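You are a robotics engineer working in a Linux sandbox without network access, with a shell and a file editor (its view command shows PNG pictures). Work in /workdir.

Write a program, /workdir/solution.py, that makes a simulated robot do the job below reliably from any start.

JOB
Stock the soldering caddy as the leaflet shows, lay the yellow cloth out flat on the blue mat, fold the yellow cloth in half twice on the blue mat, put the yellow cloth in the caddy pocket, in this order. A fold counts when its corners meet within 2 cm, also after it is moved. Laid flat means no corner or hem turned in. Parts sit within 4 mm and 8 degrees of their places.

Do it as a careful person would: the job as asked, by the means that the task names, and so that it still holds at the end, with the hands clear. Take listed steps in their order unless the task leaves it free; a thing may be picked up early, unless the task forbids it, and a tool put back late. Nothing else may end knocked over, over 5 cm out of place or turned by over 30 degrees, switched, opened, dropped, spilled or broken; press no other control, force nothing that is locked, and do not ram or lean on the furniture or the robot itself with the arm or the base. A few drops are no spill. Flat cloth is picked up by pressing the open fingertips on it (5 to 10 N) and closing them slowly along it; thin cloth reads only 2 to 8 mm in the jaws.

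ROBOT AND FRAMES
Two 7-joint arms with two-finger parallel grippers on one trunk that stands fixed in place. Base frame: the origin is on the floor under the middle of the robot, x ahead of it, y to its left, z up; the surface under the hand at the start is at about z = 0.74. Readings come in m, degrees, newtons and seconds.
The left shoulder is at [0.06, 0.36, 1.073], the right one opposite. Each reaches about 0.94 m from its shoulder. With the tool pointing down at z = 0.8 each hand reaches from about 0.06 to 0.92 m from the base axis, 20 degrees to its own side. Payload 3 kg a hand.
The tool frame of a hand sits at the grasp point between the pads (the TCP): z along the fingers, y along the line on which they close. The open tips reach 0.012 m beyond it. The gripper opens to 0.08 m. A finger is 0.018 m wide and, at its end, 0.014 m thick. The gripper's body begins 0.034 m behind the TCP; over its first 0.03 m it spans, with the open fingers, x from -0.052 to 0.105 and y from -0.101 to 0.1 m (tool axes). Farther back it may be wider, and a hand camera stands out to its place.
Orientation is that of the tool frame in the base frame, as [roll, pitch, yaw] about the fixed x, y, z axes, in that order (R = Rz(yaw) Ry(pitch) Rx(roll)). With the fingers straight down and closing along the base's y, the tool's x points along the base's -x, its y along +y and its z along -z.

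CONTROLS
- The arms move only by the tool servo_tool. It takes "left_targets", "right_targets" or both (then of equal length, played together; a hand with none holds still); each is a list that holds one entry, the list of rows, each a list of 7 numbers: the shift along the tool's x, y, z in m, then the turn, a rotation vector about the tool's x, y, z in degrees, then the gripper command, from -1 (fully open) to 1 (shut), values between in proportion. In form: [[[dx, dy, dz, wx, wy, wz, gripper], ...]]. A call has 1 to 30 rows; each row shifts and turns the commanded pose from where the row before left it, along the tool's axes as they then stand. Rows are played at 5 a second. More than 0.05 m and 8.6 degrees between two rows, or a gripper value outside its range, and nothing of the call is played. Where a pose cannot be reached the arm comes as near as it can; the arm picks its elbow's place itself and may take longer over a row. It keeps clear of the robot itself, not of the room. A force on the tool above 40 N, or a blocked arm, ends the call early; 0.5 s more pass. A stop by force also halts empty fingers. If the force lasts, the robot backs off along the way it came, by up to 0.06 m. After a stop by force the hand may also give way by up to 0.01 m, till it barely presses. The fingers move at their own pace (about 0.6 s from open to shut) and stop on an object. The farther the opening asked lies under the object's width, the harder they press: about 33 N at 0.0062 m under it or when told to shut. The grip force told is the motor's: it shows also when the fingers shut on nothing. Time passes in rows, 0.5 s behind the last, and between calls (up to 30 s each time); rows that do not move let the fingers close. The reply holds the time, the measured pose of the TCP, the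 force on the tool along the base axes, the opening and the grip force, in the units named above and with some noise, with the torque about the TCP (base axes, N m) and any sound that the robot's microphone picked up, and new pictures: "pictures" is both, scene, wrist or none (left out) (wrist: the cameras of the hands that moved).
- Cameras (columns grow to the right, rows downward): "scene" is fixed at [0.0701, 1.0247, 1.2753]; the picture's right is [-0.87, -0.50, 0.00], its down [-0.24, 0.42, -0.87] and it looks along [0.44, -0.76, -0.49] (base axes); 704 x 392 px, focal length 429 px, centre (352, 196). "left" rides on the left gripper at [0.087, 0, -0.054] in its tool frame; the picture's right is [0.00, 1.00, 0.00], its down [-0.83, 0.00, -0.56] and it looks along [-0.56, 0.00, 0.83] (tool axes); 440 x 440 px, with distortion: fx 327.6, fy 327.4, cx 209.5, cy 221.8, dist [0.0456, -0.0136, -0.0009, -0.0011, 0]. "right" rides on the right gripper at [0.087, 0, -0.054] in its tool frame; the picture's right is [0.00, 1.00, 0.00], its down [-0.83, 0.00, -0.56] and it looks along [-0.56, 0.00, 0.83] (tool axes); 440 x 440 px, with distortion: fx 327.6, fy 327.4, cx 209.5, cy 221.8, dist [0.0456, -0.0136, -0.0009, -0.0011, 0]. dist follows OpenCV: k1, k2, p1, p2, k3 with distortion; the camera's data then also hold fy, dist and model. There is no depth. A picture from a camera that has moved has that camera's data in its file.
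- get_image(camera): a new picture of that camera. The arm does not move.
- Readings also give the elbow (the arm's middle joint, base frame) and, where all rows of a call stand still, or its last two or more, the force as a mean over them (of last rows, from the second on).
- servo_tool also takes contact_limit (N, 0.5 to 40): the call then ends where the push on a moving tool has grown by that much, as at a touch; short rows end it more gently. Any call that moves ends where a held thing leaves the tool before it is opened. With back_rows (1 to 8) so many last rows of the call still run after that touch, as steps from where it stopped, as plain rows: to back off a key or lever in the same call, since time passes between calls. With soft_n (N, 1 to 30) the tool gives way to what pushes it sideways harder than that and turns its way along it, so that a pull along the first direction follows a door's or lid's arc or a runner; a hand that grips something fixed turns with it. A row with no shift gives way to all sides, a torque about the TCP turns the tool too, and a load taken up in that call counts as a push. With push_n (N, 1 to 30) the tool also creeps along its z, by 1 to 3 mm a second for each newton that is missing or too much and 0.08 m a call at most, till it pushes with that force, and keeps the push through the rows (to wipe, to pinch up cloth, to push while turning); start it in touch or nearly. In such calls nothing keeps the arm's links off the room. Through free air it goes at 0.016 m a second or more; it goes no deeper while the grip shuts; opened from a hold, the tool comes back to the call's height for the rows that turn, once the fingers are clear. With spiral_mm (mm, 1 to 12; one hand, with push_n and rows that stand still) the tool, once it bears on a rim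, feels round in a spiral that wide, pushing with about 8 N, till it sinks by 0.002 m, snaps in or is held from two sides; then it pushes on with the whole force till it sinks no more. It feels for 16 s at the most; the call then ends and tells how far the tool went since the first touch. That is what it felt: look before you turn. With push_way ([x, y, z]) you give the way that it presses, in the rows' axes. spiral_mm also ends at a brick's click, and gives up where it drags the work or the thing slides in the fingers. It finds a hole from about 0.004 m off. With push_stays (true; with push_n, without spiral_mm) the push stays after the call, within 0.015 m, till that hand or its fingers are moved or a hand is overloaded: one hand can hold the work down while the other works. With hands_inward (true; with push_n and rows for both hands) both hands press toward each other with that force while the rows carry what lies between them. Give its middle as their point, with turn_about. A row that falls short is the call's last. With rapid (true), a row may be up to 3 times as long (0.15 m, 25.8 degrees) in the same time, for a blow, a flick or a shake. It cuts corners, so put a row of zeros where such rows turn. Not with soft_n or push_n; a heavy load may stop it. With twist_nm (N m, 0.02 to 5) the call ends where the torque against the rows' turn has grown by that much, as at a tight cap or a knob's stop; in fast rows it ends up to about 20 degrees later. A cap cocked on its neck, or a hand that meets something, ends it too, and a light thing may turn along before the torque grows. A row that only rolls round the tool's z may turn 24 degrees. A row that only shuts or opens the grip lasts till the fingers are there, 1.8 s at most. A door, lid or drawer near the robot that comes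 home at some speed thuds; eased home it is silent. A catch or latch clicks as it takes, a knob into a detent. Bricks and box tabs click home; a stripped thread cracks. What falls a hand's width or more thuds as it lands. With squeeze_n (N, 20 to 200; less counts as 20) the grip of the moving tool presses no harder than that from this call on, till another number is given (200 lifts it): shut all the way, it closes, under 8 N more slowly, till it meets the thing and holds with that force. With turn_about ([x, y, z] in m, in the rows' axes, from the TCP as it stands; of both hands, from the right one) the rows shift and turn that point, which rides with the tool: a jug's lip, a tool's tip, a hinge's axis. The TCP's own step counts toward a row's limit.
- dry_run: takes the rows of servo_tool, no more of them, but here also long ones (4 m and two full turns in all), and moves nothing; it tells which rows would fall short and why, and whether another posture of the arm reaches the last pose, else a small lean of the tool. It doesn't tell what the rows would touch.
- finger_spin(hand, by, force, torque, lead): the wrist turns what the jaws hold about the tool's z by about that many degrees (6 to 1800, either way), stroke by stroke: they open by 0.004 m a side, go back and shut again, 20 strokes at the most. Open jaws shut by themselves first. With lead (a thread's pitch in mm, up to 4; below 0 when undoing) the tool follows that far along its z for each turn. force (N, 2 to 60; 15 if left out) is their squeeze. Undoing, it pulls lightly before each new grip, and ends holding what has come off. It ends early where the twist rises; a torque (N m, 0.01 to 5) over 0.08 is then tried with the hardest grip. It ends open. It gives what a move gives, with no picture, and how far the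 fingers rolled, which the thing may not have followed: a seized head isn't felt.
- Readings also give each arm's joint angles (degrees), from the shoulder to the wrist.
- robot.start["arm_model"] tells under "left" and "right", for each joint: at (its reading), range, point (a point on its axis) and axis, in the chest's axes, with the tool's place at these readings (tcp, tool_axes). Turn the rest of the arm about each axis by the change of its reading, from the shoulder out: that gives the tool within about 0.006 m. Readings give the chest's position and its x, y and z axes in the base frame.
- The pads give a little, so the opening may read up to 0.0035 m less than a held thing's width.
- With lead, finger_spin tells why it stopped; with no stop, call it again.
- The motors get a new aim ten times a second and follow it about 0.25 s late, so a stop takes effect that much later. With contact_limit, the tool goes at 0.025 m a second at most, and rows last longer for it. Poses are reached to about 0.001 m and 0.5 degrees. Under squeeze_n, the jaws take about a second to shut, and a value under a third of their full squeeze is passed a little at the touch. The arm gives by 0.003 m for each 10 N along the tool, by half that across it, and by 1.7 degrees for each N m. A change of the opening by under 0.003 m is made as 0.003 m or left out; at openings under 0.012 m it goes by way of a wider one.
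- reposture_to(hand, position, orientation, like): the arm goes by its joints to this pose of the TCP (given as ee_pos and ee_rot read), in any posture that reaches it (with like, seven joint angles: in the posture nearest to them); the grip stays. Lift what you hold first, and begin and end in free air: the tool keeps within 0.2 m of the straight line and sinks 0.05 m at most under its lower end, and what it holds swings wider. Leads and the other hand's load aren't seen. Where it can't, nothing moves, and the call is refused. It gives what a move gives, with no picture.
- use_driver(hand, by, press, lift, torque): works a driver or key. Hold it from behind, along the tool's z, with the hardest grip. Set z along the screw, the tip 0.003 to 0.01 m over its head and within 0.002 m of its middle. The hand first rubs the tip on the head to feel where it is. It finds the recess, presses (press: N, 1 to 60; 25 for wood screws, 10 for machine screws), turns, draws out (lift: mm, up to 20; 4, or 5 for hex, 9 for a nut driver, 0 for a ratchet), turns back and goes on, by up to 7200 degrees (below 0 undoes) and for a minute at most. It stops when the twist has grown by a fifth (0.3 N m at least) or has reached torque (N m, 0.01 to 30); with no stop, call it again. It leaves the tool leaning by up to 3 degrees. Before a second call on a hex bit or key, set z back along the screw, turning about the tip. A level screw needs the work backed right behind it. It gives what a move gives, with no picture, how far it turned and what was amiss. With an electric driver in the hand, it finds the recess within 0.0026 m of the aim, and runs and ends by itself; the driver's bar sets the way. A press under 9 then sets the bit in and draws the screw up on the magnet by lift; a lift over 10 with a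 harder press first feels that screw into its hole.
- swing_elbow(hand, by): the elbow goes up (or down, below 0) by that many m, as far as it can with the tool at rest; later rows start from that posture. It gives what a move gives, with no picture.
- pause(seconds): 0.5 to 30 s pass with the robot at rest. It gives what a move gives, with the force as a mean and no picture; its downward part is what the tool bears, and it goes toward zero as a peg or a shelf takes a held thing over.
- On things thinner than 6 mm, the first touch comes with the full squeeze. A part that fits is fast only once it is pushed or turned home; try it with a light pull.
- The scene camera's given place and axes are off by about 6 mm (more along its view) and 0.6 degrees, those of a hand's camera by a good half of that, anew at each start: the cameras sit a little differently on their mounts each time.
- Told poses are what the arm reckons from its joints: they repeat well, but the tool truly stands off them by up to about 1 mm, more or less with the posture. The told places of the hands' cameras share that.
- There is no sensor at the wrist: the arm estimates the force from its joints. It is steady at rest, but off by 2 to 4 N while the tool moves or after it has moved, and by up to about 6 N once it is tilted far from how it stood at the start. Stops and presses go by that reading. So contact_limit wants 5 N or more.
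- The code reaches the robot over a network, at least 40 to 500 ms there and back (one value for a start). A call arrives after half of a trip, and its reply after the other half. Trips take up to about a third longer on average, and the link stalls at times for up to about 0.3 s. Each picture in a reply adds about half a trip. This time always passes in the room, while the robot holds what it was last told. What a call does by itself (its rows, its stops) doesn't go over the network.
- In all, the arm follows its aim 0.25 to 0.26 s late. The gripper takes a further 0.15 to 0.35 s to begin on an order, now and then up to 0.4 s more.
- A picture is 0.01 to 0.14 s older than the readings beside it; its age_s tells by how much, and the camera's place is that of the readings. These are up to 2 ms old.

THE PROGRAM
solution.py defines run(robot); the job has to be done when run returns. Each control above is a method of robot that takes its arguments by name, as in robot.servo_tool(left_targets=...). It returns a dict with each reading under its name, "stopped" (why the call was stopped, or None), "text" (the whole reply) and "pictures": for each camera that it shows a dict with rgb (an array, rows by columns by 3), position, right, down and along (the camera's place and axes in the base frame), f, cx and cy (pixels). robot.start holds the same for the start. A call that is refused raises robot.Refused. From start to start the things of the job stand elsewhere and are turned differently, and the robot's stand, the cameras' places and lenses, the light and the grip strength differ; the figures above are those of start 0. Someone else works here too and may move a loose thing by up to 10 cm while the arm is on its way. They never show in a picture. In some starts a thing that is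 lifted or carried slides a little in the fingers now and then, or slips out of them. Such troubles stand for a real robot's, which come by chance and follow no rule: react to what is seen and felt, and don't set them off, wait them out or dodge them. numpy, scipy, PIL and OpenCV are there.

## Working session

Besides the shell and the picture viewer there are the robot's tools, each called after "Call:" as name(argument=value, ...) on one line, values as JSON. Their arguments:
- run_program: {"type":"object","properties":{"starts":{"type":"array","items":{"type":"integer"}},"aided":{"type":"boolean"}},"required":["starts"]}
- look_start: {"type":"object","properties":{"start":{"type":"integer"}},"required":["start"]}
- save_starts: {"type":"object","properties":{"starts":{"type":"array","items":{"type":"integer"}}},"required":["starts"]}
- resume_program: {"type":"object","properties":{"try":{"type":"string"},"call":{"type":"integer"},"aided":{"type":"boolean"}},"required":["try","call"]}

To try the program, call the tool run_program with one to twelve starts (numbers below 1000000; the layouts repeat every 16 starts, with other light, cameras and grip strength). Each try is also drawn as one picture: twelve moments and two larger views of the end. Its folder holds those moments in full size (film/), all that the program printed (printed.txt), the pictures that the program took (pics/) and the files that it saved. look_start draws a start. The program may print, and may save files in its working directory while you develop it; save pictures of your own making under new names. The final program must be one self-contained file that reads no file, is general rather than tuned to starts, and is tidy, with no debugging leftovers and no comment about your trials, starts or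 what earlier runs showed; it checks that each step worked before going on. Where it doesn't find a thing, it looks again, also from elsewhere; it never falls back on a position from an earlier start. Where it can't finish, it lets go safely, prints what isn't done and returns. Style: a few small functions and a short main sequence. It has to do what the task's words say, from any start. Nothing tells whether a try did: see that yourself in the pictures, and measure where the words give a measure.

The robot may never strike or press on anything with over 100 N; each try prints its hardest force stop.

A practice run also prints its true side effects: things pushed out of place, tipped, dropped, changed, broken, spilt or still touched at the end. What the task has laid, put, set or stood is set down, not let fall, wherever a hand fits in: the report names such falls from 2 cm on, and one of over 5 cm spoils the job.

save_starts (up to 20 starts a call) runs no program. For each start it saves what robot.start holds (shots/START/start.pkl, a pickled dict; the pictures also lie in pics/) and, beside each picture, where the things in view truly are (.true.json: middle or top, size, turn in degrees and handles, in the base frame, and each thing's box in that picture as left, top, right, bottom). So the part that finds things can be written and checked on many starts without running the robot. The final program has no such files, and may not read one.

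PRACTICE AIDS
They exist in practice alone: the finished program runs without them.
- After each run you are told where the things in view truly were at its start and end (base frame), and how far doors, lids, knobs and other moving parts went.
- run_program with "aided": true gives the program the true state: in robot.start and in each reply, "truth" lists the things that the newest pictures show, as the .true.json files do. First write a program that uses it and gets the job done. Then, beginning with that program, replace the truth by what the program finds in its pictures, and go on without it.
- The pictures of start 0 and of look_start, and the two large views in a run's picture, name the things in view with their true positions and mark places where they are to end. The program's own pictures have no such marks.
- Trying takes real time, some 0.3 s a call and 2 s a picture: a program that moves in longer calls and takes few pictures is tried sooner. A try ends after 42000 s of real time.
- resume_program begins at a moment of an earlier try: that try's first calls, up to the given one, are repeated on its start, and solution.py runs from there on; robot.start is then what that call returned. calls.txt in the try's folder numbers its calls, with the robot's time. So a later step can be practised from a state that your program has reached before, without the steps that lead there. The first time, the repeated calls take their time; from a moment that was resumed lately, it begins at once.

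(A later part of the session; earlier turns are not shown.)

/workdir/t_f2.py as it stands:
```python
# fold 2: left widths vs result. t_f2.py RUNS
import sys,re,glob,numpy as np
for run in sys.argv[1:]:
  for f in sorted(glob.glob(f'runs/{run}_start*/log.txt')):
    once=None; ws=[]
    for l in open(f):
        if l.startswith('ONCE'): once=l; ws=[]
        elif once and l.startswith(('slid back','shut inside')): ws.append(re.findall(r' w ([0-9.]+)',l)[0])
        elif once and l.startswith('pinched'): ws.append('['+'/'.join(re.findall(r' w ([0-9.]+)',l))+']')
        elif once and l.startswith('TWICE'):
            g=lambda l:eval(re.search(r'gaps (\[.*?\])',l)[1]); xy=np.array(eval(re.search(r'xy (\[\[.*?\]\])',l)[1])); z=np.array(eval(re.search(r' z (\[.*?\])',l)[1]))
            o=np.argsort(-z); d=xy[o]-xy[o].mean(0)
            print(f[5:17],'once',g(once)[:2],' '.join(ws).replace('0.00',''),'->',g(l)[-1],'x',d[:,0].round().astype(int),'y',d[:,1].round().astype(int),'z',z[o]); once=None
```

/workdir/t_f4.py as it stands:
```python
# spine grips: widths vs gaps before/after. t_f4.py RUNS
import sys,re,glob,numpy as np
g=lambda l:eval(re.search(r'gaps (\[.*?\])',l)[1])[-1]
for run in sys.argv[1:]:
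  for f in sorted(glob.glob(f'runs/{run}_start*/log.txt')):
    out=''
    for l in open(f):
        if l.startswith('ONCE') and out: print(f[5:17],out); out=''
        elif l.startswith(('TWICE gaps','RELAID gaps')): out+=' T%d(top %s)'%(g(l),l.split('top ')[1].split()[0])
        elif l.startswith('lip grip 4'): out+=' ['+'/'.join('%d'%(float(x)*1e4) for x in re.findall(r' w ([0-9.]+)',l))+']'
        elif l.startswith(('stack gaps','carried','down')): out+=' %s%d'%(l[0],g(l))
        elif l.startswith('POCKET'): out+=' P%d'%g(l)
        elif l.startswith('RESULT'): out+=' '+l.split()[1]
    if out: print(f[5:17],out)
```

```bash
cd /workdir && grep -A14 Traceback /tmp/off/log.txt | tail -16 | cut -c1-200; grep -n "def servo_tool" -A22 fake.py
```

```text
Traceback (most recent call last):
  File "/workdir/solution.py", line 2108, in run
    try: step(rig,bench); print(step.__name__,'done',rig.now['t'])
         ~~~~^^^^^^^^^^^
  File "/workdir/solution.py", line 2047, in stow_cloth
    if fold_once(rig, corners, strip) and fold_again(rig, bench, strip, stack) and into_pocket(rig, bench, stack):
       ~~~~~~~~~^^^^^^^^^^^^^^^^^^^^^
  File "/workdir/solution.py", line 1973, in fold_once
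    if not pinch_up(rig, grips):
           ~~~~~~~~^^^^^^^^^^^^
  File "/workdir/solution.py", line 1563, in pinch_up
    gather(rig, grips)
    ~~~~~~^^^^^^^^^^^^
  File "/workdir/solution.py", line 1543, in gather
    stop = rig.play({g.hand: [(rig.pose(g.hand)[0] + np.r_[unit(g.end - g.start) * s, -give], rig.pose(g.hand)[1], opening)
9:    def servo_tool(s,**k):
10-        s.calls+=1; n=dict(s.n)
11-        for h in('left','right'):
12-            if h+'_targets' in k:
13-                rows=k[h+'_targets'][0]; assert 1<=len(rows)<=30,len(rows)
14-                p=np.array(n[h+'_ee_pos']); R=Ro.from_euler('xyz',n[h+'_ee_rot'],degrees=True)
15-                for r in rows:
16-                    assert np.linalg.norm(r[:3])<=.05 and np.linalg.norm(r[3:6])<=8.6,r
17-                    p=p+R.apply(r[:3]); R=R*Ro.from_rotvec(r[3:6],degrees=True); assert p[2]>.750,p
18-                n[h+'_ee_pos']=p.round(4).tolist(); n[h+'_ee_rot']=R.as_euler('xyz',degrees=True).round(2).tolist(); n[h+'_grip_width']=max(.004,(1-r[6])*.04)
19-        if 'left_targets' in k and 'right_targets' in k: assert len(k['left_targets'][0])==len(k['right_targets'][0])
20-        n['text']=''; n['t']=round(n['t']+len(rows)/5+.7,1); s.n=n; return n
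21-    def reposture_to(s,**k): return s.n
22-    def dry_run(s,**k): return {'text':'every row is in reach'}
23-    def get_image(s,camera):
24-        if s.n[camera+'_ee_pos'][2]>1.1 and len(s.files)>1 or not hasattr(s,'f'): s.f=s.files.pop(0)
25-        return {'pictures':{camera:shot(s.f)}}
26-if __name__=='__main__':
27-    r=Fake(49,[f'runs/010_start49/pics/{k:03d}_right.png' for k in (80,89,97,97,97)])
28-    S.corner_below=lambda rig,hand,way,outward: rig.pose(hand)[0][:2]+way*.07+outward*.018
29-    S.note_truth(r.start); S.run(r); print(r.calls,r.n['t']); print(open('/tmp/off/log.txt').read()[-1500:])
```

Call:
run_program(starts=[777,779,780,781,783,784,785,786,788,789,790,792], aided=true)

```text
start 777: the program ran to its end; ended at 3296 s after 1356 calls; force stops 8, the hardest at 53 N; side effects: none; picture: runs/051_start777/film.png
truly, at the start (base frame, m): cleaner bottle middle [0.607, 0.485, 0.76], turned -1.0 degrees; flux bottle middle [0.635, 0.283, 0.78], turned -162.0 degrees; solder paste jar middle [0.546, 0.367, 0.772], turned -179.0 degrees; solder tube middle [0.528, 0.412, 0.789], turned -64.0 degrees; tip tinner pot middle [0.453, 0.418, 0.767], turned 157.0 degrees; solder mask bottle middle [0.315, 0.461, 0.752], turned -105.0 degrees; swab box middle [0.391, 0.386, 0.788], turned -90.0 degrees; braid box middle [0.311, 0.388, 0.749], turned 65.0 degrees; yellow cloth middle [0.54, -0.257, 0.757], its own corners [[0.653, -0.233, 0.741], [0.583, -0.3, 0.741], [0.447, -0.271, 0.744], [0.565, -0.203, 0.764]], 26% lying open; blue mat top [0.695, 0.095, 0.74], turned 90.0 degrees; caddy pocket top [0.485, 0.041, 0.754], turned -90.0 degrees; caddy leaflet middle [0.805, 0.22, 0.873], turned -83.0 degrees;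 soldering caddy middle [0.485, 0.104, 0.761], turned -90.0 degrees; caddy board middle [0.485, 0.17, 0.75], turned -90.0 degrees
truly, at the end (base frame, m): cleaner bottle middle [0.562, 0.236, 0.8], turned -56.0 degrees; flux bottle middle [0.511, 0.173, 0.794], turned -163.0 degrees; solder paste jar middle [0.412, 0.173, 0.776], turned 121.0 degrees; solder tube middle [0.51, 0.235, 0.793], turned -63.0 degrees; tip tinner pot middle [0.412, 0.235, 0.771], turned 157.0 degrees; solder mask bottle middle [0.462, 0.236, 0.79], turned 34.0 degrees; swab box middle [0.563, 0.174, 0.792], turned -89.0 degrees; braid box middle [0.463, 0.174, 0.78], turned -90.0 degrees; yellow cloth middle [0.599, -0.378, 0.746], its own corners [[0.406, -0.316, 0.741], [0.665, -0.195, 0.757], [0.744, -0.407, 0.741], [0.531, -0.516, 0.755]], 81% lying open; blue mat top [0.695, 0.095, 0.74], turned 90.0 degrees; caddy pocket top [0.486, 0.041, 0.754], turned -90.0 degrees; logger box middle [0.425, -0.61, 0.76], turned -87.0 degrees; servo box middle [0.585, -0.61, 0.757], turned -87.0 degrees; brown carton left wall middle [0.465, -0.77, 0.748], turned to 2.0 degrees (shut 90.0, open 0.0); brown carton left top flap middle [0.545, -0.77, 0.748], turned to 0.0 degrees (shut 90.0, open 0.0); brown carton left bottom flap middle [0.385, -0.77, 0.748], turned to 0.0 degrees (shut 90.0, open 0.0)
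truly, parts that move: brown carton left wall turns from 90 (shut) to 0 (open) degrees: 2 at the start, 2 to 2 on the way, 2 at the end; brown carton left top flap turns from 90 (shut) to 0 (open) degrees: 0 at the start, 0 to 0 on the way, 0 at the end; brown carton left bottom flap turns from 90 (shut) to 0 (open) degrees: 0 at the start, 0 to 0 on the way, 0 at the end; brown carton front top flap turns from 90 (shut) to 0 (open) degrees: 0 at the start, 0 to 0 on the way, 0 at the end
stock done 401.0
UNFINISHED time

start 779: the program ran to its end; ended at 3321 s after 1290 calls; force stops 1, the hardest at 50 N; side effects: none; picture: runs/051_start779/film.png
truly, at the start (base frame, m): cleaner bottle middle [0.631, 0.436, 0.796], turned -90.0 degrees; flux bottle middle [0.69, 0.359, 0.78], turned -88.0 degrees; solder paste jar middle [0.58, 0.371, 0.772], turned -48.0 degrees; solder tube middle [0.55, 0.483, 0.779], turned 134.0 degrees; tip tinner pot middle [0.501, 0.413, 0.767], turned -70.0 degrees; solder mask bottle middle [0.352, 0.442, 0.752], turned -89.0 degrees; swab box middle [0.447, 0.486, 0.778], turned -11.0 degrees; braid box middle [0.38, 0.337, 0.772], turned 28.0 degrees; yellow cloth middle [0.539, -0.233, 0.762], its own corners [[0.631, -0.21, 0.741], [0.572, -0.283, 0.741], [0.487, -0.229, 0.743], [0.583, -0.169, 0.744]], 20% lying open; blue mat top [0.745, 0.145, 0.74], turned 90.0 degrees; caddy pocket top [0.535, 0.091, 0.754], turned -90.0 degrees; soldering caddy middle [0.535, 0.154, 0.761], turned -90.0 degrees; caddy board middle [0.535, 0.22, 0.75], turned -90.0 degrees
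truly, at the end (base frame, m): cleaner bottle middle [0.612, 0.286, 0.8], turned -90.0 degrees; flux bottle middle [0.56, 0.225, 0.794], turned -88.0 degrees; solder paste jar middle [0.46, 0.225, 0.776], turned -102.0 degrees; solder tube middle [0.559, 0.287, 0.793], turned 134.0 degrees; tip tinner pot middle [0.46, 0.285, 0.771], turned -70.0 degrees; solder mask bottle middle [0.512, 0.287, 0.79], turned -26.0 degrees; swab box middle [0.611, 0.224, 0.792], turned 90.0 degrees; braid box middle [0.511, 0.224, 0.78], turned 90.0 degrees; yellow cloth middle [0.589, -0.224, 0.743], its own corners [[0.473, -0.396, 0.753], [0.754, -0.334, 0.746], [0.69, -0.056, 0.758], [0.427, -0.12, 0.755]], 96% lying open; blue mat top [0.745, 0.145, 0.74], turned 90.0 degrees; caddy pocket top [0.535, 0.091, 0.754], turned -90.0 degrees; logger box middle [0.475, -0.56, 0.76], turned -87.0 degrees; servo box middle [0.635, -0.56, 0.757], turned -87.0 degrees; brown carton left bottom flap middle [0.435, -0.72, 0.748], turned to 0.0 degrees (shut 90.0, open 0.0); brown carton left wall middle [0.515, -0.72, 0.748], turned to 2.0 degrees (shut 90.0, open 0.0); soldering caddy middle [0.535, 0.154, 0.761], turned -90.0 degrees
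truly, parts that move: brown carton left bottom flap turns from 90 (shut) to 0 (open) degrees: 0 at the start, 0 to 0 on the way, 0 at the end; brown carton left wall turns from 90 (shut) to 0 (open) degrees: 2 at the start, 2 to 2 on the way, 2 at the end; brown carton front bottom flap turns from 90 (shut) to 0 (open) degrees: 0 at the start, 0 to 0 on the way, 0 at the end; brown carton left top flap turns from 90 (shut) to 0 (open) degrees: 0 at the start, 0 to 0 on the way, 0 at the end
stock done 387.3
UNFINISHED time

start 780: the program ran to its end; ended at 3332 s after 1366 calls; force stops 1, the hardest at 50 N; side effects: none; picture: runs/051_start780/film.png
truly, at the start (base frame, m): cleaner bottle middle [0.518, 0.394, 0.796], turned 92.0 degrees; flux bottle middle [0.674, 0.236, 0.76], turned 77.0 degrees; solder paste jar middle [0.454, 0.368, 0.772], turned 30.0 degrees; solder tube middle [0.339, 0.251, 0.779], turned -178.0 degrees; tip tinner pot middle [0.448, 0.439, 0.763], turned -122.0 degrees; solder mask bottle middle [0.303, 0.368, 0.752], turned 90.0 degrees; swab box middle [0.357, 0.487, 0.752], turned -13.0 degrees; braid box middle [0.391, 0.32, 0.776], turned -90.0 degrees; yellow cloth middle [0.419, -0.246, 0.758], its own corners [[0.525, -0.221, 0.741], [0.464, -0.294, 0.741], [0.392, -0.264, 0.741], [0.363, -0.153, 0.741]], 29% lying open; blue mat top [0.695, 0.095, 0.74], turned 90.0 degrees; caddy pocket top [0.485, 0.041, 0.754], turned -90.0 degrees; soldering caddy middle [0.485, 0.104, 0.761], turned -90.0 degrees; caddy board middle [0.485, 0.17, 0.75], turned -90.0 degrees; caddy leaflet middle [0.8, 0.062, 0.873], turned -90.0 degrees
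truly, at the end (base frame, m): cleaner bottle middle [0.562, 0.238, 0.8], turned 94.0 degrees; flux bottle middle [0.511, 0.175, 0.794], turned -13.0 degrees; solder paste jar middle [0.603, 0.539, 0.762], turned 30.0 degrees; solder tube middle [0.509, 0.237, 0.793], turned -163.0 degrees; tip tinner pot middle [0.603, 0.619, 0.757], turned -121.0 degrees; solder mask bottle middle [0.446, 0.584, 0.776], turned 177.0 degrees; swab box middle [0.561, 0.174, 0.792], turned 90.0 degrees; braid box middle [0.462, 0.175, 0.78], turned -90.0 degrees; yellow cloth middle [0.483, 0.039, 0.759], its own corners [[0.556, 0.107, 0.756], [0.554, 0.105, 0.769], [0.539, 0.108, 0.755], [0.555, 0.107, 0.755]], 26% lying open; blue mat top [0.695, 0.095, 0.74], turned 90.0 degrees; caddy pocket top [0.484, 0.042, 0.754], turned -90.0 degrees; soldering caddy middle [0.484, 0.105, 0.761], turned -90.0 degrees; caddy board middle [0.485, 0.17, 0.75], turned -90.0 degrees; caddy leaflet middle [0.8, 0.062, 0.873], turned -90.0 degrees
truly, parts that move: brown carton left bottom flap turns from 90 (shut) to 0 (open) degrees: 0 at the start, 0 to 0 on the way, 0 at the end; brown carton left wall turns from 90 (shut) to 0 (open) degrees: 2 at the start, 2 to 2 on the way, 2 at the end; brown carton front bottom flap turns from 90 (shut) to 0 (open) degrees: 0 at the start, 0 to 0 on the way, 0 at the end; brown carton left top flap turns from 90 (shut) to 0 (open) degrees: 0 at the start, 0 to 0 on the way, 0 at the end
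UNFINISHED not in the caddy: mask bottle, tinner pot, paste jar
stow_cloth done 3331.2

start 781: the program ran to its end; ended at 2306 s after 943 calls; force stops 10, the hardest at 79 N; side effects: none; picture: runs/051_start781/film.png
truly, at the start (base frame, m): cleaner bottle middle [0.745, 0.403, 0.76], turned 88.0 degrees; flux bottle middle [0.685, 0.239, 0.78], turned 94.0 degrees; solder paste jar middle [0.537, 0.326, 0.772], turned -156.0 degrees; solder tube middle [0.42, 0.435, 0.779], turned 99.0 degrees; tip tinner pot middle [0.505, 0.386, 0.767], turned -90.0 degrees; solder mask bottle middle [0.614, 0.414, 0.786], turned 162.0 degrees; swab box middle [0.432, 0.38, 0.788], turned -47.0 degrees; braid box middle [0.441, 0.32, 0.776], turned -90.0 degrees; yellow cloth middle [0.567, -0.191, 0.759], its own corners [[0.673, -0.179, 0.741], [0.602, -0.247, 0.741], [0.518, -0.182, 0.741], [0.623, -0.124, 0.755]], 27% lying open; blue mat top [0.745, 0.095, 0.74], turned 90.0 degrees; caddy pocket top [0.535, 0.041, 0.754], turned -90.0 degrees; soldering caddy middle [0.535, 0.104, 0.761], turned -90.0 degrees; caddy board middle [0.535, 0.17, 0.75], turned -90.0 degrees
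truly, at the end (base frame, m): cleaner bottle middle [0.613, 0.236, 0.8], turned -108.0 degrees; flux bottle middle [0.561, 0.173, 0.794], turned 109.0 degrees; solder paste jar middle [0.462, 0.172, 0.776], turned 145.0 degrees; solder tube middle [0.561, 0.235, 0.793], turned 99.0 degrees; tip tinner pot middle [0.46, 0.235, 0.771], turned -90.0 degrees; solder mask bottle middle [0.513, 0.234, 0.79], turned 162.0 degrees; swab box middle [0.613, 0.173, 0.792], turned -90.0 degrees; braid box middle [0.513, 0.173, 0.78], turned -89.0 degrees; yellow cloth middle [0.538, 0.035, 0.759], its own corners [[0.614, 0.104, 0.768], [0.611, 0.099, 0.757], [0.604, 0.099, 0.756], [0.604, 0.099, 0.765]], 26% lying open; blue mat top [0.745, 0.095, 0.74], turned 90.0 degrees; caddy pocket top [0.536, 0.04, 0.754], turned -90.0 degrees; soldering caddy middle [0.536, 0.103, 0.761], turned -90.0 degrees; caddy board middle [0.535, 0.17, 0.75], turned -90.0 degrees; caddy leaflet middle [0.871, 0.167, 0.873], turned -91.0 degrees
truly, parts that move: brown carton left bottom flap turns from 90 (shut) to 0 (open) degrees: 0 at the start, 0 to 0 on the way, 0 at the end; brown carton left wall turns from 90 (shut) to 0 (open) degrees: 2 at the start, 2 to 2 on the way, 2 at the end; brown carton left top flap turns from 90 (shut) to 0 (open) degrees: 0 at the start, 0 to 0 on the way, 0 at the end
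stock done 340.2
stow_cloth done 2305.6

start 783: the program ran to its end; ended at 3245 s after 1410 calls; force stops 0; side effects: none; picture: runs/051_start783/film.png
truly, at the start (base frame, m): cleaner bottle middle [0.528, 0.49, 0.76], turned -178.0 degrees; flux bottle middle [0.613, 0.294, 0.78], turned -179.0 degrees; solder paste jar middle [0.462, 0.368, 0.772], turned -2.0 degrees; solder tube middle [0.469, 0.32, 0.789], turned -90.0 degrees; tip tinner pot middle [0.405, 0.386, 0.767], turned -90.0 degrees; solder mask bottle middle [0.252, 0.348, 0.752], turned 90.0 degrees; swab box middle [0.3, 0.476, 0.752], turned 47.0 degrees; braid box middle [0.341, 0.32, 0.776], turned -90.0 degrees; yellow cloth middle [0.385, -0.214, 0.756], its own corners [[0.501, -0.205, 0.743], [0.434, -0.26, 0.741], [0.289, -0.224, 0.741], [0.328, -0.104, 0.741]], 31% lying open; blue mat top [0.645, 0.095, 0.74], turned 90.0 degrees; caddy pocket top [0.435, 0.041, 0.754], turned -90.0 degrees; soldering caddy middle [0.435, 0.104, 0.761], turned -90.0 degrees; caddy board middle [0.435, 0.17, 0.75], turned -90.0 degrees; caddy leaflet middle [0.758, 0.18, 0.873], turned -86.0 degrees
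truly, at the end (base frame, m): cleaner bottle middle [0.513, 0.236, 0.8], turned -101.0 degrees; flux bottle middle [0.46, 0.173, 0.794], turned -165.0 degrees; solder paste jar middle [0.362, 0.172, 0.776], turned 28.0 degrees; solder tube middle [0.46, 0.236, 0.793], turned -45.0 degrees; tip tinner pot middle [0.361, 0.234, 0.771], turned -90.0 degrees; solder mask bottle middle [0.412, 0.235, 0.79], turned -133.0 degrees; swab box middle [0.512, 0.172, 0.792], turned -90.0 degrees; braid box middle [0.413, 0.173, 0.78], turned -90.0 degrees; yellow cloth middle [0.436, 0.033, 0.759], its own corners [[0.511, 0.101, 0.756], [0.509, 0.099, 0.765], [0.506, 0.101, 0.766], [0.5, 0.1, 0.755]], 26% lying open; blue mat top [0.645, 0.095, 0.74], turned 90.0 degrees; caddy pocket top [0.435, 0.04, 0.754], turned -90.0 degrees; soldering caddy middle [0.435, 0.103, 0.761], turned -90.0 degrees; caddy board middle [0.435, 0.17, 0.75], turned -90.0 degrees; caddy leaflet middle [0.758, 0.18, 0.873], turned -86.0 degrees
truly, parts that move: brown carton left bottom flap turns from 90 (shut) to 0 (open) degrees: 0 at the start, 0 to 0 on the way, 0 at the end; brown carton left wall turns from 90 (shut) to 0 (open) degrees: 2 at the start, 2 to 2 on the way, 2 at the end; brown carton left top flap turns from 90 (shut) to 0 (open) degrees: 0 at the start, 0 to 0 on the way, 0 at the end; brown carton front top flap turns from 90 (shut) to 0 (open) degrees: 0 at the start, 0 to 0 on the way, 0 at the end
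stock done 381.6
stow_cloth done 3244.9

start 784: the program ran to its end; ended at 3215 s after 1348 calls; force stops 22, the hardest at 77 N; side effects: none; picture: runs/051_start784/film.png
truly, at the start (base frame, m): cleaner bottle middle [0.698, 0.386, 0.796], turned -94.0 degrees; flux bottle middle [0.765, 0.28, 0.78], turned 42.0 degrees; solder paste jar middle [0.619, 0.386, 0.772], turned -90.0 degrees; solder tube middle [0.535, 0.329, 0.789], turned -87.0 degrees; tip tinner pot middle [0.555, 0.386, 0.767], turned -90.0 degrees; solder mask bottle middle [0.407, 0.283, 0.752], turned 90.0 degrees; swab box middle [0.486, 0.417, 0.788], turned 84.0 degrees; braid box middle [0.491, 0.32, 0.776], turned -90.0 degrees; yellow cloth middle [0.544, -0.3, 0.756], its own corners [[0.636, -0.247, 0.742], [0.602, -0.327, 0.741], [0.504, -0.332, 0.741], [0.467, -0.223, 0.741]], 32% lying open; blue mat top [0.795, 0.095, 0.74], turned 90.0 degrees; caddy pocket top [0.585, 0.041, 0.754], turned -90.0 degrees; soldering caddy middle [0.585, 0.104, 0.761], turned -90.0 degrees; caddy board middle [0.585, 0.17, 0.75], turned -90.0 degrees; caddy leaflet middle [0.909, -0.014, 0.873], turned -92.0 degrees
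truly, at the end (base frame, m): cleaner bottle middle [0.662, 0.237, 0.8], turned -93.0 degrees; flux bottle middle [0.609, 0.174, 0.794], turned 38.0 degrees; solder paste jar middle [0.511, 0.174, 0.776], turned -60.0 degrees; solder tube middle [0.61, 0.236, 0.793], turned -85.0 degrees; solder mask bottle middle [0.563, 0.235, 0.79], turned 121.0 degrees; swab box middle [0.662, 0.175, 0.792], turned 90.0 degrees; braid box middle [0.563, 0.175, 0.78], turned -90.0 degrees; yellow cloth middle [0.619, -0.284, 0.744], its own corners [[0.608, -0.089, 0.754], [0.43, -0.29, 0.741], [0.607, -0.332, 0.742], [0.799, -0.275, 0.751]], 86% lying open; blue mat top [0.795, 0.095, 0.74], turned 90.0 degrees; soldering caddy middle [0.585, 0.104, 0.761], turned -90.0 degrees; caddy leaflet middle [0.909, -0.014, 0.873], turned -92.0 degrees; caddy board middle [0.585, 0.17, 0.75], turned -90.0 degrees
truly, parts that move: brown carton left bottom flap turns from 90 (shut) to 0 (open) degrees: 0 at the start, 0 to 0 on the way, 0 at the end; brown carton left wall turns from 90 (shut) to 0 (open) degrees: 2 at the start, 2 to 2 on the way, 2 at the end; brown carton left top flap turns from 90 (shut) to 0 (open) degrees: 0 at the start, 0 to 0 on the way, 0 at the end; brown carton front top flap turns from 90 (shut) to 0 (open) degrees: 0 at the start, 0 to 0 on the way, 0 at the end; brown carton front bottom flap turns from 90 (shut) to 0 (open) degrees: 0 at the start, 0 to 0 on the way, 0 at the end
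stock done 471.2
UNFINISHED time

start 785: the program ran to its end; ended at 2661 s after 1085 calls; force stops 1, the hardest at 46 N; side effects: none; picture: runs/051_start785/film.png
truly, at the start (base frame, m): cleaner bottle middle [0.62, 0.485, 0.796], turned 93.0 degrees; flux bottle middle [0.615, 0.404, 0.79], turned -68.0 degrees; solder paste jar middle [0.519, 0.408, 0.772], turned -146.0 degrees; solder tube middle [0.556, 0.461, 0.789], turned -54.0 degrees; tip tinner pot middle [0.533, 0.529, 0.765], turned -121.0 degrees; solder mask bottle middle [0.408, 0.534, 0.776], turned 127.0 degrees; swab box middle [0.638, 0.538, 0.778], turned 165.0 degrees; braid box middle [0.36, 0.431, 0.749], turned -52.0 degrees; yellow cloth middle [0.592, -0.141, 0.757], its own corners [[0.702, -0.122, 0.744], [0.647, -0.193, 0.741], [0.547, -0.156, 0.741], [0.551, -0.037, 0.741]], 28% lying open; blue mat top [0.745, 0.195, 0.74], turned 90.0 degrees; caddy pocket top [0.535, 0.141, 0.754], turned -90.0 degrees; soldering caddy middle [0.535, 0.204, 0.761], turned -90.0 degrees; caddy board middle [0.535, 0.27, 0.75], turned -90.0 degrees
truly, at the end (base frame, m): cleaner bottle middle [0.614, 0.337, 0.8], turned 48.0 degrees; flux bottle middle [0.561, 0.275, 0.794], turned -128.0 degrees; solder paste jar middle [0.461, 0.274, 0.776], turned 155.0 degrees; solder tube middle [0.561, 0.336, 0.793], turned -54.0 degrees; tip tinner pot middle [0.461, 0.336, 0.771], turned -119.0 degrees; solder mask bottle middle [0.513, 0.336, 0.79], turned 142.0 degrees; swab box middle [0.612, 0.275, 0.792], turned 90.0 degrees; braid box middle [0.514, 0.275, 0.78], turned -90.0 degrees; yellow cloth middle [0.54, 0.136, 0.758], its own corners [[0.614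, 0.201, 0.774], [0.612, 0.198, 0.773], [0.607, 0.202, 0.76], [0.61, 0.202, 0.769]], 26% lying open; blue mat top [0.745, 0.195, 0.74], turned 90.0 degrees; caddy pocket top [0.535, 0.141, 0.754], turned -90.0 degrees; soldering caddy middle [0.535, 0.204, 0.761], turned -90.0 degrees; caddy board middle [0.535, 0.27, 0.75], turned -90.0 degrees; caddy leaflet middle [0.872, 0.161, 0.873], turned -104.0 degrees
truly, parts that move: brown carton left bottom flap turns from 90 (shut) to 0 (open) degrees: 0 at the start, 0 to 0 on the way, 0 at the end; brown carton left wall turns from 90 (shut) to 0 (open) degrees: 2 at the start, 2 to 2 on the way, 2 at the end; brown carton left top flap turns from 90 (shut) to 0 (open) degrees: 0 at the start, 0 to 0 on the way, 0 at the end; brown carton back bottom flap turns from 90 (shut) to 0 (open) degrees: 0 at the start, 0 to 0 on the way, 0 at the end
stock done 391.8
stow_cloth done 2660.7

start 786: the program ran to its end; ended at 2411 s after 934 calls; force stops 5, the hardest at 81 N; side effects: none; picture: runs/051_start786/film.png
truly, at the start (base frame, m): cleaner bottle middle [0.662, 0.561, 0.796], turned 57.0 degrees; flux bottle middle [0.697, 0.436, 0.78], turned -139.0 degrees; solder paste jar middle [0.571, 0.524, 0.772], turned -102.0 degrees; solder tube middle [0.462, 0.589, 0.779], turned 14.0 degrees; tip tinner pot middle [0.505, 0.536, 0.767], turned -90.0 degrees; solder mask bottle middle [0.591, 0.586, 0.776], turned 178.0 degrees; swab box middle [0.417, 0.637, 0.752], turned 169.0 degrees; braid box middle [0.359, 0.456, 0.749], turned 122.0 degrees; yellow cloth middle [0.565, -0.079, 0.758], its own corners [[0.669, -0.064, 0.745], [0.614, -0.122, 0.741], [0.529, -0.101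, 0.741], [0.509, 0.001, 0.741]], 29% lying open; blue mat top [0.745, 0.245, 0.74], turned 90.0 degrees; caddy pocket top [0.535, 0.191, 0.754], turned -90.0 degrees
truly, at the end (base frame, m): cleaner bottle middle [0.613, 0.386, 0.8], turned 56.0 degrees; flux bottle middle [0.561, 0.323, 0.794], turned -153.0 degrees; solder paste jar middle [0.461, 0.322, 0.776], turned -72.0 degrees; solder tube middle [0.56, 0.385, 0.793], turned 13.0 degrees; tip tinner pot middle [0.46, 0.384, 0.771], turned -90.0 degrees; solder mask bottle middle [0.512, 0.385, 0.79], turned -100.0 degrees; swab box middle [0.612, 0.324, 0.792], turned 90.0 degrees; braid box middle [0.513, 0.323, 0.78], turned -90.0 degrees; yellow cloth middle [0.539, 0.187, 0.758], its own corners [[0.604, 0.257, 0.755], [0.608, 0.255, 0.755], [0.611, 0.256, 0.757], [0.608, 0.255, 0.77]], 25% lying open; blue mat top [0.745, 0.245, 0.74], turned 90.0 degrees; soldering caddy middle [0.534, 0.253, 0.761], turned -90.0 degrees; caddy board middle [0.535, 0.32, 0.75], turned -90.0 degrees; caddy leaflet middle [0.862, 0.331, 0.873], turned -91.0 degrees
truly, parts that move: brown carton left bottom flap turns from 90 (shut) to 0 (open) degrees: 0 at the start, 0 to 0 on the way, 0 at the end; brown carton back bottom flap turns from 90 (shut) to 0 (open) degrees: 0 at the start, 0 to 0 on the way, 0 at the end; brown carton left top flap turns from 90 (shut) to 0 (open) degrees: 0 at the start, 0 to 0 on the way, 0 at the end; brown carton back top flap turns from 90 (shut) to 0 (open) degrees: 0 at the start, 0 to 0 on the way, 0 at the end; brown carton left wall turns from 90 (shut) to 0 (open) degrees: 2 at the start, 2 to 2 on the way, 2 at the end; brown carton back wall turns from 90 (shut) to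 0 (open) degrees: 178 at the start, 178 to 178 on the way, 178 at the end
stock done 439.6
stow_cloth done 2410.0

start 788: the program ran to its end; ended at 3403 s after 1337 calls; force stops 4, the hardest at 58 N; side effects: none; picture: runs/051_start788/film.png
truly, at the start (base frame, m): cleaner bottle middle [0.535, 0.547, 0.76], turned -11.0 degrees; flux bottle middle [0.585, 0.339, 0.78], turned -31.0 degrees; solder paste jar middle [0.469, 0.436, 0.772], turned -90.0 degrees; solder tube middle [0.492, 0.521, 0.75], turned 180.0 degrees; tip tinner pot middle [0.376, 0.491, 0.762], turned 155.0 degrees; solder mask bottle middle [0.308, 0.431, 0.786], turned -23.0 degrees; swab box middle [0.26, 0.533, 0.761], turned -48.0 degrees; braid box middle [0.28, 0.377, 0.772], turned 175.0 degrees; yellow cloth middle [0.441, -0.191, 0.756], its own corners [[0.527, -0.11, 0.743], [0.511, -0.207, 0.741], [0.411, -0.235, 0.741], [0.356, -0.118, 0.751]], 32% lying open; caddy pocket top [0.435, 0.091, 0.754], turned -90.0 degrees; soldering caddy middle [0.435, 0.154, 0.761], turned -90.0 degrees; caddy board middle [0.435, 0.22, 0.75], turned -90.0 degrees; caddy leaflet middle [0.772, 0.101, 0.873], turned -106.0 degrees
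truly, at the end (base frame, m): cleaner bottle middle [0.514, 0.285, 0.8], turned -38.0 degrees; flux bottle middle [0.462, 0.224, 0.794], turned -31.0 degrees; solder paste jar middle [0.362, 0.224, 0.776], turned -60.0 degrees; solder tube middle [0.461, 0.286, 0.793], turned 0.0 degrees; tip tinner pot middle [0.361, 0.285, 0.771], turned 153.0 degrees; solder mask bottle middle [0.414, 0.286, 0.79], turned -9.0 degrees; swab box middle [0.513, 0.225, 0.792], turned -90.0 degrees; braid box middle [0.414, 0.225, 0.78], turned -90.0 degrees; yellow cloth middle [0.439, 0.084, 0.759], its own corners [[0.511, 0.153, 0.756], [0.506, 0.15, 0.755], [0.512, 0.146, 0.767], [0.513, 0.148, 0.756]], 26% lying open; caddy pocket top [0.435, 0.091, 0.754], turned -90.0 degrees; soldering caddy middle [0.435, 0.154, 0.761], turned -90.0 degrees; caddy board middle [0.435, 0.22, 0.75], turned -90.0 degrees; caddy leaflet middle [0.772, 0.101, 0.873], turned -106.0 degrees
truly, parts that move: brown carton left wall turns from 90 (shut) to 0 (open) degrees: 2 at the start, 2 to 2 on the way, 2 at the end; brown carton left top flap turns from 90 (shut) to 0 (open) degrees: 0 at the start, 0 to 0 on the way, 0 at the end; brown carton left bottom flap turns from 90 (shut) to 0 (open) degrees: 0 at the start, 0 to 0 on the way, 0 at the end; brown carton front top flap turns from 90 (shut) to 0 (open) degrees: 0 at the start, 0 to 0 on the way, 0 at the end
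stock done 491.1
stow_cloth done 3402.6

start 789: the program ran to its end; ended at 2649 s after 1120 calls; force stops 2, the hardest at 53 N; side effects: none; picture: runs/051_start789/film.png
truly, at the start (base frame, m): cleaner bottle middle [0.585, 0.415, 0.796], turned -73.0 degrees; flux bottle middle [0.634, 0.287, 0.78], turned 59.0 degrees; solder paste jar middle [0.483, 0.384, 0.772], turned -107.0 degrees; solder tube middle [0.386, 0.319, 0.789], turned -96.0 degrees; tip tinner pot middle [0.334, 0.278, 0.763], turned -179.0 degrees; solder mask bottle middle [0.54, 0.324, 0.786], turned -116.0 degrees; swab box middle [0.38, 0.496, 0.761], turned 19.0 degrees; braid box middle [0.356, 0.384, 0.776], turned -178.0 degrees; yellow cloth middle [0.423, -0.243, 0.759], its own corners [[0.526, -0.217, 0.741], [0.47, -0.289, 0.741], [0.378, -0.267, 0.741], [0.434, -0.158, 0.785]], 27% lying open; blue mat top [0.695, 0.095, 0.74], turned 90.0 degrees; caddy pocket top [0.485, 0.041, 0.754], turned -90.0 degrees; soldering caddy middle [0.485, 0.104, 0.761], turned -90.0 degrees; caddy board middle [0.485, 0.17, 0.75], turned -90.0 degrees; caddy leaflet middle [0.821, 0.151, 0.873], turned -98.0 degrees
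truly, at the end (base frame, m): cleaner bottle middle [0.562, 0.238, 0.8], turned -74.0 degrees; flux bottle middle [0.511, 0.176, 0.794], turned 60.0 degrees; solder paste jar middle [0.411, 0.175, 0.776], turned -92.0 degrees; solder tube middle [0.511, 0.237, 0.793], turned -95.0 degrees; tip tinner pot middle [0.41, 0.236, 0.771], turned -179.0 degrees; solder mask bottle middle [0.462, 0.237, 0.79], turned -71.0 degrees; swab box middle [0.564, 0.175, 0.792], turned -90.0 degrees; braid box middle [0.462, 0.175, 0.78], turned -89.0 degrees; yellow cloth middle [0.487, 0.042, 0.759], its own corners [[0.547, 0.112, 0.755], [0.552, 0.103, 0.755], [0.561, 0.111, 0.77], [0.549, 0.093, 0.779]], 26% lying open; blue mat top [0.695, 0.095, 0.74], turned 90.0 degrees; caddy pocket top [0.485, 0.042, 0.754], turned -90.0 degrees; soldering caddy middle [0.485, 0.105, 0.761], turned -90.0 degrees; caddy board middle [0.485, 0.17, 0.75], turned -90.0 degrees; caddy leaflet middle [0.821, 0.151, 0.873], turned -98.0 degrees
truly, parts that move: brown carton left bottom flap turns from 90 (shut) to 0 (open) degrees: 0 at the start, 0 to 0 on the way, 0 at the end; brown carton left wall turns from 90 (shut) to 0 (open) degrees: 2 at the start, 2 to 2 on the way, 2 at the end; brown carton front bottom flap turns from 90 (shut) to 0 (open) degrees: 0 at the start, 0 to 0 on the way, 0 at the end; brown carton left top flap turns from 90 (shut) to 0 (open) degrees: 0 at the start, 0 to 0 on the way, 0 at the end
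stock done 323.6
stow_cloth done 2648.7

start 790: the program ran to its end; ended at 3263 s after 1345 calls; force stops 10, the hardest at 70 N; side effects: none; picture: runs/051_start790/film.png
truly, at the start (base frame, m): cleaner bottle middle [0.717, 0.423, 0.76], turned -42.0 degrees; flux bottle middle [0.688, 0.24, 0.78], turned 131.0 degrees; solder paste jar middle [0.372, 0.405, 0.757], turned -141.0 degrees; solder tube middle [0.61, 0.346, 0.789], turned 146.0 degrees; tip tinner pot middle [0.572, 0.274, 0.767], turned 154.0 degrees; solder mask bottle middle [0.484, 0.261, 0.786], turned -13.0 degrees; swab box middle [0.529, 0.35, 0.788], turned -70.0 degrees; braid box middle [0.476, 0.35, 0.776], turned -70.0 degrees; yellow cloth middle [0.498, -0.24, 0.76], its own corners [[0.6, -0.232, 0.742], [0.534, -0.287, 0.741], [0.444, -0.23, 0.741], [0.542, -0.165, 0.749]], 24% lying open; blue mat top [0.745, 0.045, 0.74], turned 90.0 degrees; caddy pocket top [0.535, -0.009, 0.754], turned -90.0 degrees; soldering caddy middle [0.535, 0.054, 0.761], turned -90.0 degrees; caddy board middle [0.535, 0.12, 0.75], turned -90.0 degrees
truly, at the end (base frame, m): cleaner bottle middle [0.613, 0.186, 0.8], turned -131.0 degrees; flux bottle middle [0.562, 0.124, 0.794], turned 131.0 degrees; solder tube middle [0.56, 0.186, 0.793], turned 146.0 degrees; tip tinner pot middle [0.461, 0.184, 0.771], turned 110.0 degrees; solder mask bottle middle [0.513, 0.186, 0.79], turned -12.0 degrees; swab box middle [0.613, 0.123, 0.792], turned -90.0 degrees; yellow cloth middle [0.551, -0.328, 0.742], its own corners [[0.377, -0.217, 0.755], [0.444, -0.489, 0.759], [0.718, -0.445, 0.755], [0.643, -0.181, 0.748]], 97% lying open; blue mat top [0.745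, 0.045, 0.74], turned 90.0 degrees; logger box middle [0.475, -0.66, 0.76], turned -87.0 degrees; servo box middle [0.635, -0.66, 0.757], turned -87.0 degrees; brown carton left bottom flap middle [0.435, -0.82, 0.748], turned to 0.0 degrees (shut 90.0, open 0.0); soldering caddy middle [0.535, 0.054, 0.761], turned -90.0 degrees; brown carton left wall middle [0.515, -0.82, 0.748], turned to 2.0 degrees (shut 90.0, open 0.0); caddy board middle [0.535, 0.12, 0.75], turned -90.0 degrees
truly, parts that move: brown carton left bottom flap turns from 90 (shut) to 0 (open) degrees: 0 at the start, 0 to 0 on the way, 0 at the end; brown carton left wall turns from 90 (shut) to 0 (open) degrees: 2 at the start, 2 to 2 on the way, 2 at the end; brown carton left top flap turns from 90 (shut) to 0 (open) degrees: 0 at the start, 0 to 0 on the way, 0 at the end
stock done 371.0
UNFINISHED time

start 792: the program ran to its end; ended at 2381 s after 1007 calls; force stops 1, the hardest at 48 N; side effects: none; picture: runs/051_start792/film.png
truly, at the start (base frame, m): cleaner bottle middle [0.539, 0.45, 0.796], turned 8.0 degrees; flux bottle middle [0.589, 0.323, 0.78], turned 11.0 degrees; solder paste jar middle [0.375, 0.45, 0.772], turned 70.0 degrees; solder tube middle [0.449, 0.485, 0.779], turned -25.0 degrees; tip tinner pot middle [0.49, 0.373, 0.767], turned -19.0 degrees; solder mask bottle middle [0.256, 0.371, 0.752], turned -89.0 degrees; swab box middle [0.391, 0.367, 0.788], turned 5.0 degrees; braid box middle [0.262, 0.426, 0.749], turned 95.0 degrees; yellow cloth middle [0.496, -0.202, 0.757], its own corners [[0.587, -0.156, 0.749], [0.549, -0.227, 0.741], [0.441, -0.249, 0.741], [0.394, -0.144, 0.741]], 25% lying open; blue mat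 top [0.645, 0.145, 0.74], turned 90.0 degrees; caddy pocket top [0.435, 0.091, 0.754], turned -90.0 degrees; soldering caddy middle [0.435, 0.154, 0.761], turned -90.0 degrees; caddy board middle [0.435, 0.22, 0.75], turned -90.0 degrees; caddy leaflet middle [0.751, 0.06, 0.873], turned -98.0 degrees
truly, at the end (base frame, m): cleaner bottle middle [0.514, 0.286, 0.8], turned 8.0 degrees; flux bottle middle [0.462, 0.224, 0.794], turned 11.0 degrees; solder paste jar middle [0.361, 0.224, 0.776], turned 100.0 degrees; solder tube middle [0.461, 0.286, 0.793], turned -24.0 degrees; tip tinner pot middle [0.362, 0.285, 0.771], turned 15.0 degrees; solder mask bottle middle [0.413, 0.287, 0.79], turned 41.0 degrees; swab box middle [0.514, 0.224, 0.792], turned 90.0 degrees; braid box middle [0.413, 0.224, 0.78], turned 90.0 degrees; yellow cloth middle [0.434, 0.085, 0.758], its own corners [[0.507, 0.15, 0.768], [0.497, 0.144, 0.766], [0.5, 0.153, 0.755], [0.503, 0.155, 0.755]], 27% lying open; blue mat top [0.645, 0.145, 0.74], turned 90.0 degrees; caddy pocket top [0.435, 0.091, 0.754], turned -90.0 degrees; soldering caddy middle [0.435, 0.154, 0.761], turned -90.0 degrees; caddy board middle [0.435, 0.22, 0.75], turned -90.0 degrees; caddy leaflet middle [0.751, 0.06, 0.873], turned -98.0 degrees
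truly, parts that move: brown carton left wall turns from 90 (shut) to 0 (open) degrees: 2 at the start, 2 to 2 on the way, 2 at the end; brown carton left top flap turns from 90 (shut) to 0 (open) degrees: 0 at the start, 0 to 0 on the way, 0 at the end; brown carton left bottom flap turns from 90 (shut) to 0 (open) degrees: 0 at the start, 0 to 0 on the way, 0 at the end
stock done 412.0
stow_cloth done 2380.8
```

```bash
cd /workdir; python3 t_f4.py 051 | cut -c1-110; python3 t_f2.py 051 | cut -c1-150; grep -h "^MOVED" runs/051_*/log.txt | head
```

```text
051_start777  T46(top 31) False
051_start779  T19(top 24) [57/36] s18 c19 d18 P18 False
051_start779  T43(top 31) False
051_start780  T17(top 26) False
051_start780  T30(top 26) False
051_start780  T17(top 20) [39/25] s18 c42 d21 P21 True
051_start781  T20(top 21) [62/36] s22 c39 d15 P16 True
051_start781  T19(top 21) [56/28] s20 c31 d16 P16 True
051_start783  T16(top 22) [44/34] s18 c26 d14 P14 True
051_start783  T15(top 22) [42/34] s18 c38 d13 P13 True
051_start783  T21(top 26) [36/28] s21 c29 d17 P17 False
051_start783  T21(top 23) [40/36] s22 c41 d20 P21 True
051_start783  T22(top 29) False
051_start783  T16(top 24) [40/36] s17 c22 d13 P13 True
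051_start784  T32(top 27) [32/52] s29 c26 d19 P20 True
051_start785  T20(top 28) False
051_start785  T19(top 25) [30/41] s24 c77 d62 P62 False
051_start785  T31(top 34) [41/33] s30 c30 d16 P16 True
051_start786  T16(top 18) [44/38] s19 c34 d11 P12 True
051_start786  T16(top 16) [47/37] s19 c38 d14 P14 True
051_start786  T17(top 19) [67/36] s20 c41 d16 P16 True
051_start788  T18(top 22) [63/27] s18 c23 d10 P10 True
051_start788  T14(top 24) [45/31] s18 c34 d15 P14 True
051_start789  T34(top 27) [47/26] s34 c45 d31 P31 True
051_start790  T42(top 25) [20/35] s41 c115 d106 P106 False
051_start792  T22(top 21) [43/28] s25 c40 d23 P23 True
051_start792  T21(top 25) [47/34] s20 c23 d16 P17 True
051_start777 once [2, 6] 24 32 32 [32/21] -> 46 x [  9  14 -10 -12] y [ 14 -20 -14  18] z [7 1 1 1]
051_start779 once [10, 11] 62 34 [34/52] -> 19 x [ 4 -7  4  0] y [ -2 -10   5   8] z [16  9  9  7]
051_start779 once [4, 8] 7 29 39 [39/23] -> 43 x [ 12 -23   5   6] y [ -1 -17  16   2] z [12  4  1  1]
051_start780 once [3, 10] 51 34 [34/21] -> 17 x [ 6  1 -2 -4] y [ -3   6   6 -10] z [6 3 1 1]
051_start780 once [12, 13] 34 35 [35/25] -> 30 x [  5   5   0 -11] y [-2  8 -6  0] z [26 15 13  1]
051_start780 once [8, 11] 57 4 [4/2] -> 17 x [ 3  2  0 -6] y [-2  3  4 -6] z [15  3  2  1]
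051_start781 once [3, 9] 48 34 [34/22] -> 20 x [ 5  6 -3 -9] y [  1   2   7 -11] z [8 7 4 2]
051_start781 once [6, 9] 53 34 [34/25] -> 19 x [ 2 -1 -5  3] y [ 9 -4 -4  0] z [14 10  2  1]
051_start783 once [5, 6] 36 34 [34/21] -> 16 x [ 5  4 -8 -1] y [ 2  2 -4  1] z [8 3 1 1]
051_start783 once [6, 11] 55 4 [4/21] -> 15 x [ 2  3 -1 -4] y [ 2  4  0 -8] z [11  3  2  1]
051_start783 once [8, 8] 34 32 [32/21] -> 21 x [  5   2 -10   2] y [-2  9 -8  1] z [11  3  1  1]
051_start783 once [11, 11] 44 34 [34/23] -> 21 x [ 4  2  0 -6] y [ 2 -3  4 -3] z [19 14  2  1]
051_start783 once [6, 10] 34 32 [32/19] -> 22 x [ 1  5 -2 -5] y [  3   8   0 -11] z [18  7  7  3]
051_start783 once [7, 10] 4 36 [36/21] -> 16 x [ 0  6  2 -6] y [ 5  0  3 -8] z [9 9 1 1]
051_start784 once [8, 14] 52 29 35 [35/2] -> 32 x [  2 -17   7   7] y [-8 -8 12  4] z [23 12  7  4]
051_start785 once [6, 6] 33 19 26 3 [3/22] -> 20 x [ 6  6 -8 -3] y [ 3  1 -9  5] z [8 2 1 1]
051_start785 once [5, 10] 41 37 [37/37] -> 19 x [  2   0   8 -10] y [-2  9 -2 -6] z [14  8  1  1]
051_start785 once [5, 23] 7 3 [3/22] -> 31 x [ 4  9 -7 -6] y [ 4 -2 -6  4] z [34 28 21  5]
051_start786 once [2, 12] 61 41 [41/22] -> 16 x [ 3 -1  2 -5] y [ 4 -1  2 -5] z [12 12  4  1]
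051_start786 once [5, 12] 62 47 [47/22] -> 16 x [ 5  4  0 -8] y [ 1  1  3 -4] z [9 1 1 1]
051_start786 once [6, 7] 42 28 28 3 [3/5] -> 17 x [ 2 -7  1  4] y [-1 -1 -1  2] z [15  1  1  1]
051_start788 once [4, 12] 67 38 [38/22] -> 18 x [ 0 -4 -2  5] y [-3  7  5 -8] z [8 5 2 1]
051_start788 once [12, 12] 61 4 [4/22] -> 14 x [ 3  0 -3  1] y [-1  5 -8  3] z [11  2  1  1]
051_start789 once [15, 21] 52 42 [42/21] -> 34 x [ 4  5 -4 -6] y [-13  11  -3   6] z [27 15  6  1]
051_start790 once [5, 20] 47 31 [31/2] -> 42 x [  8   7 -19   4] y [  8   5 -21   9] z [16 16  3  3]
051_start792 once [9, 16] 62 37 [37/22] -> 22 x [ 5  0 -1 -3] y [ 0 -4  8 -4] z [21 16  1  1]
051_start792 once [6, 6] 37 34 [34/22] -> 21 x [ 6  5 -9 -1] y [ 1 -9  2  6] z [13 12  1  1]
```

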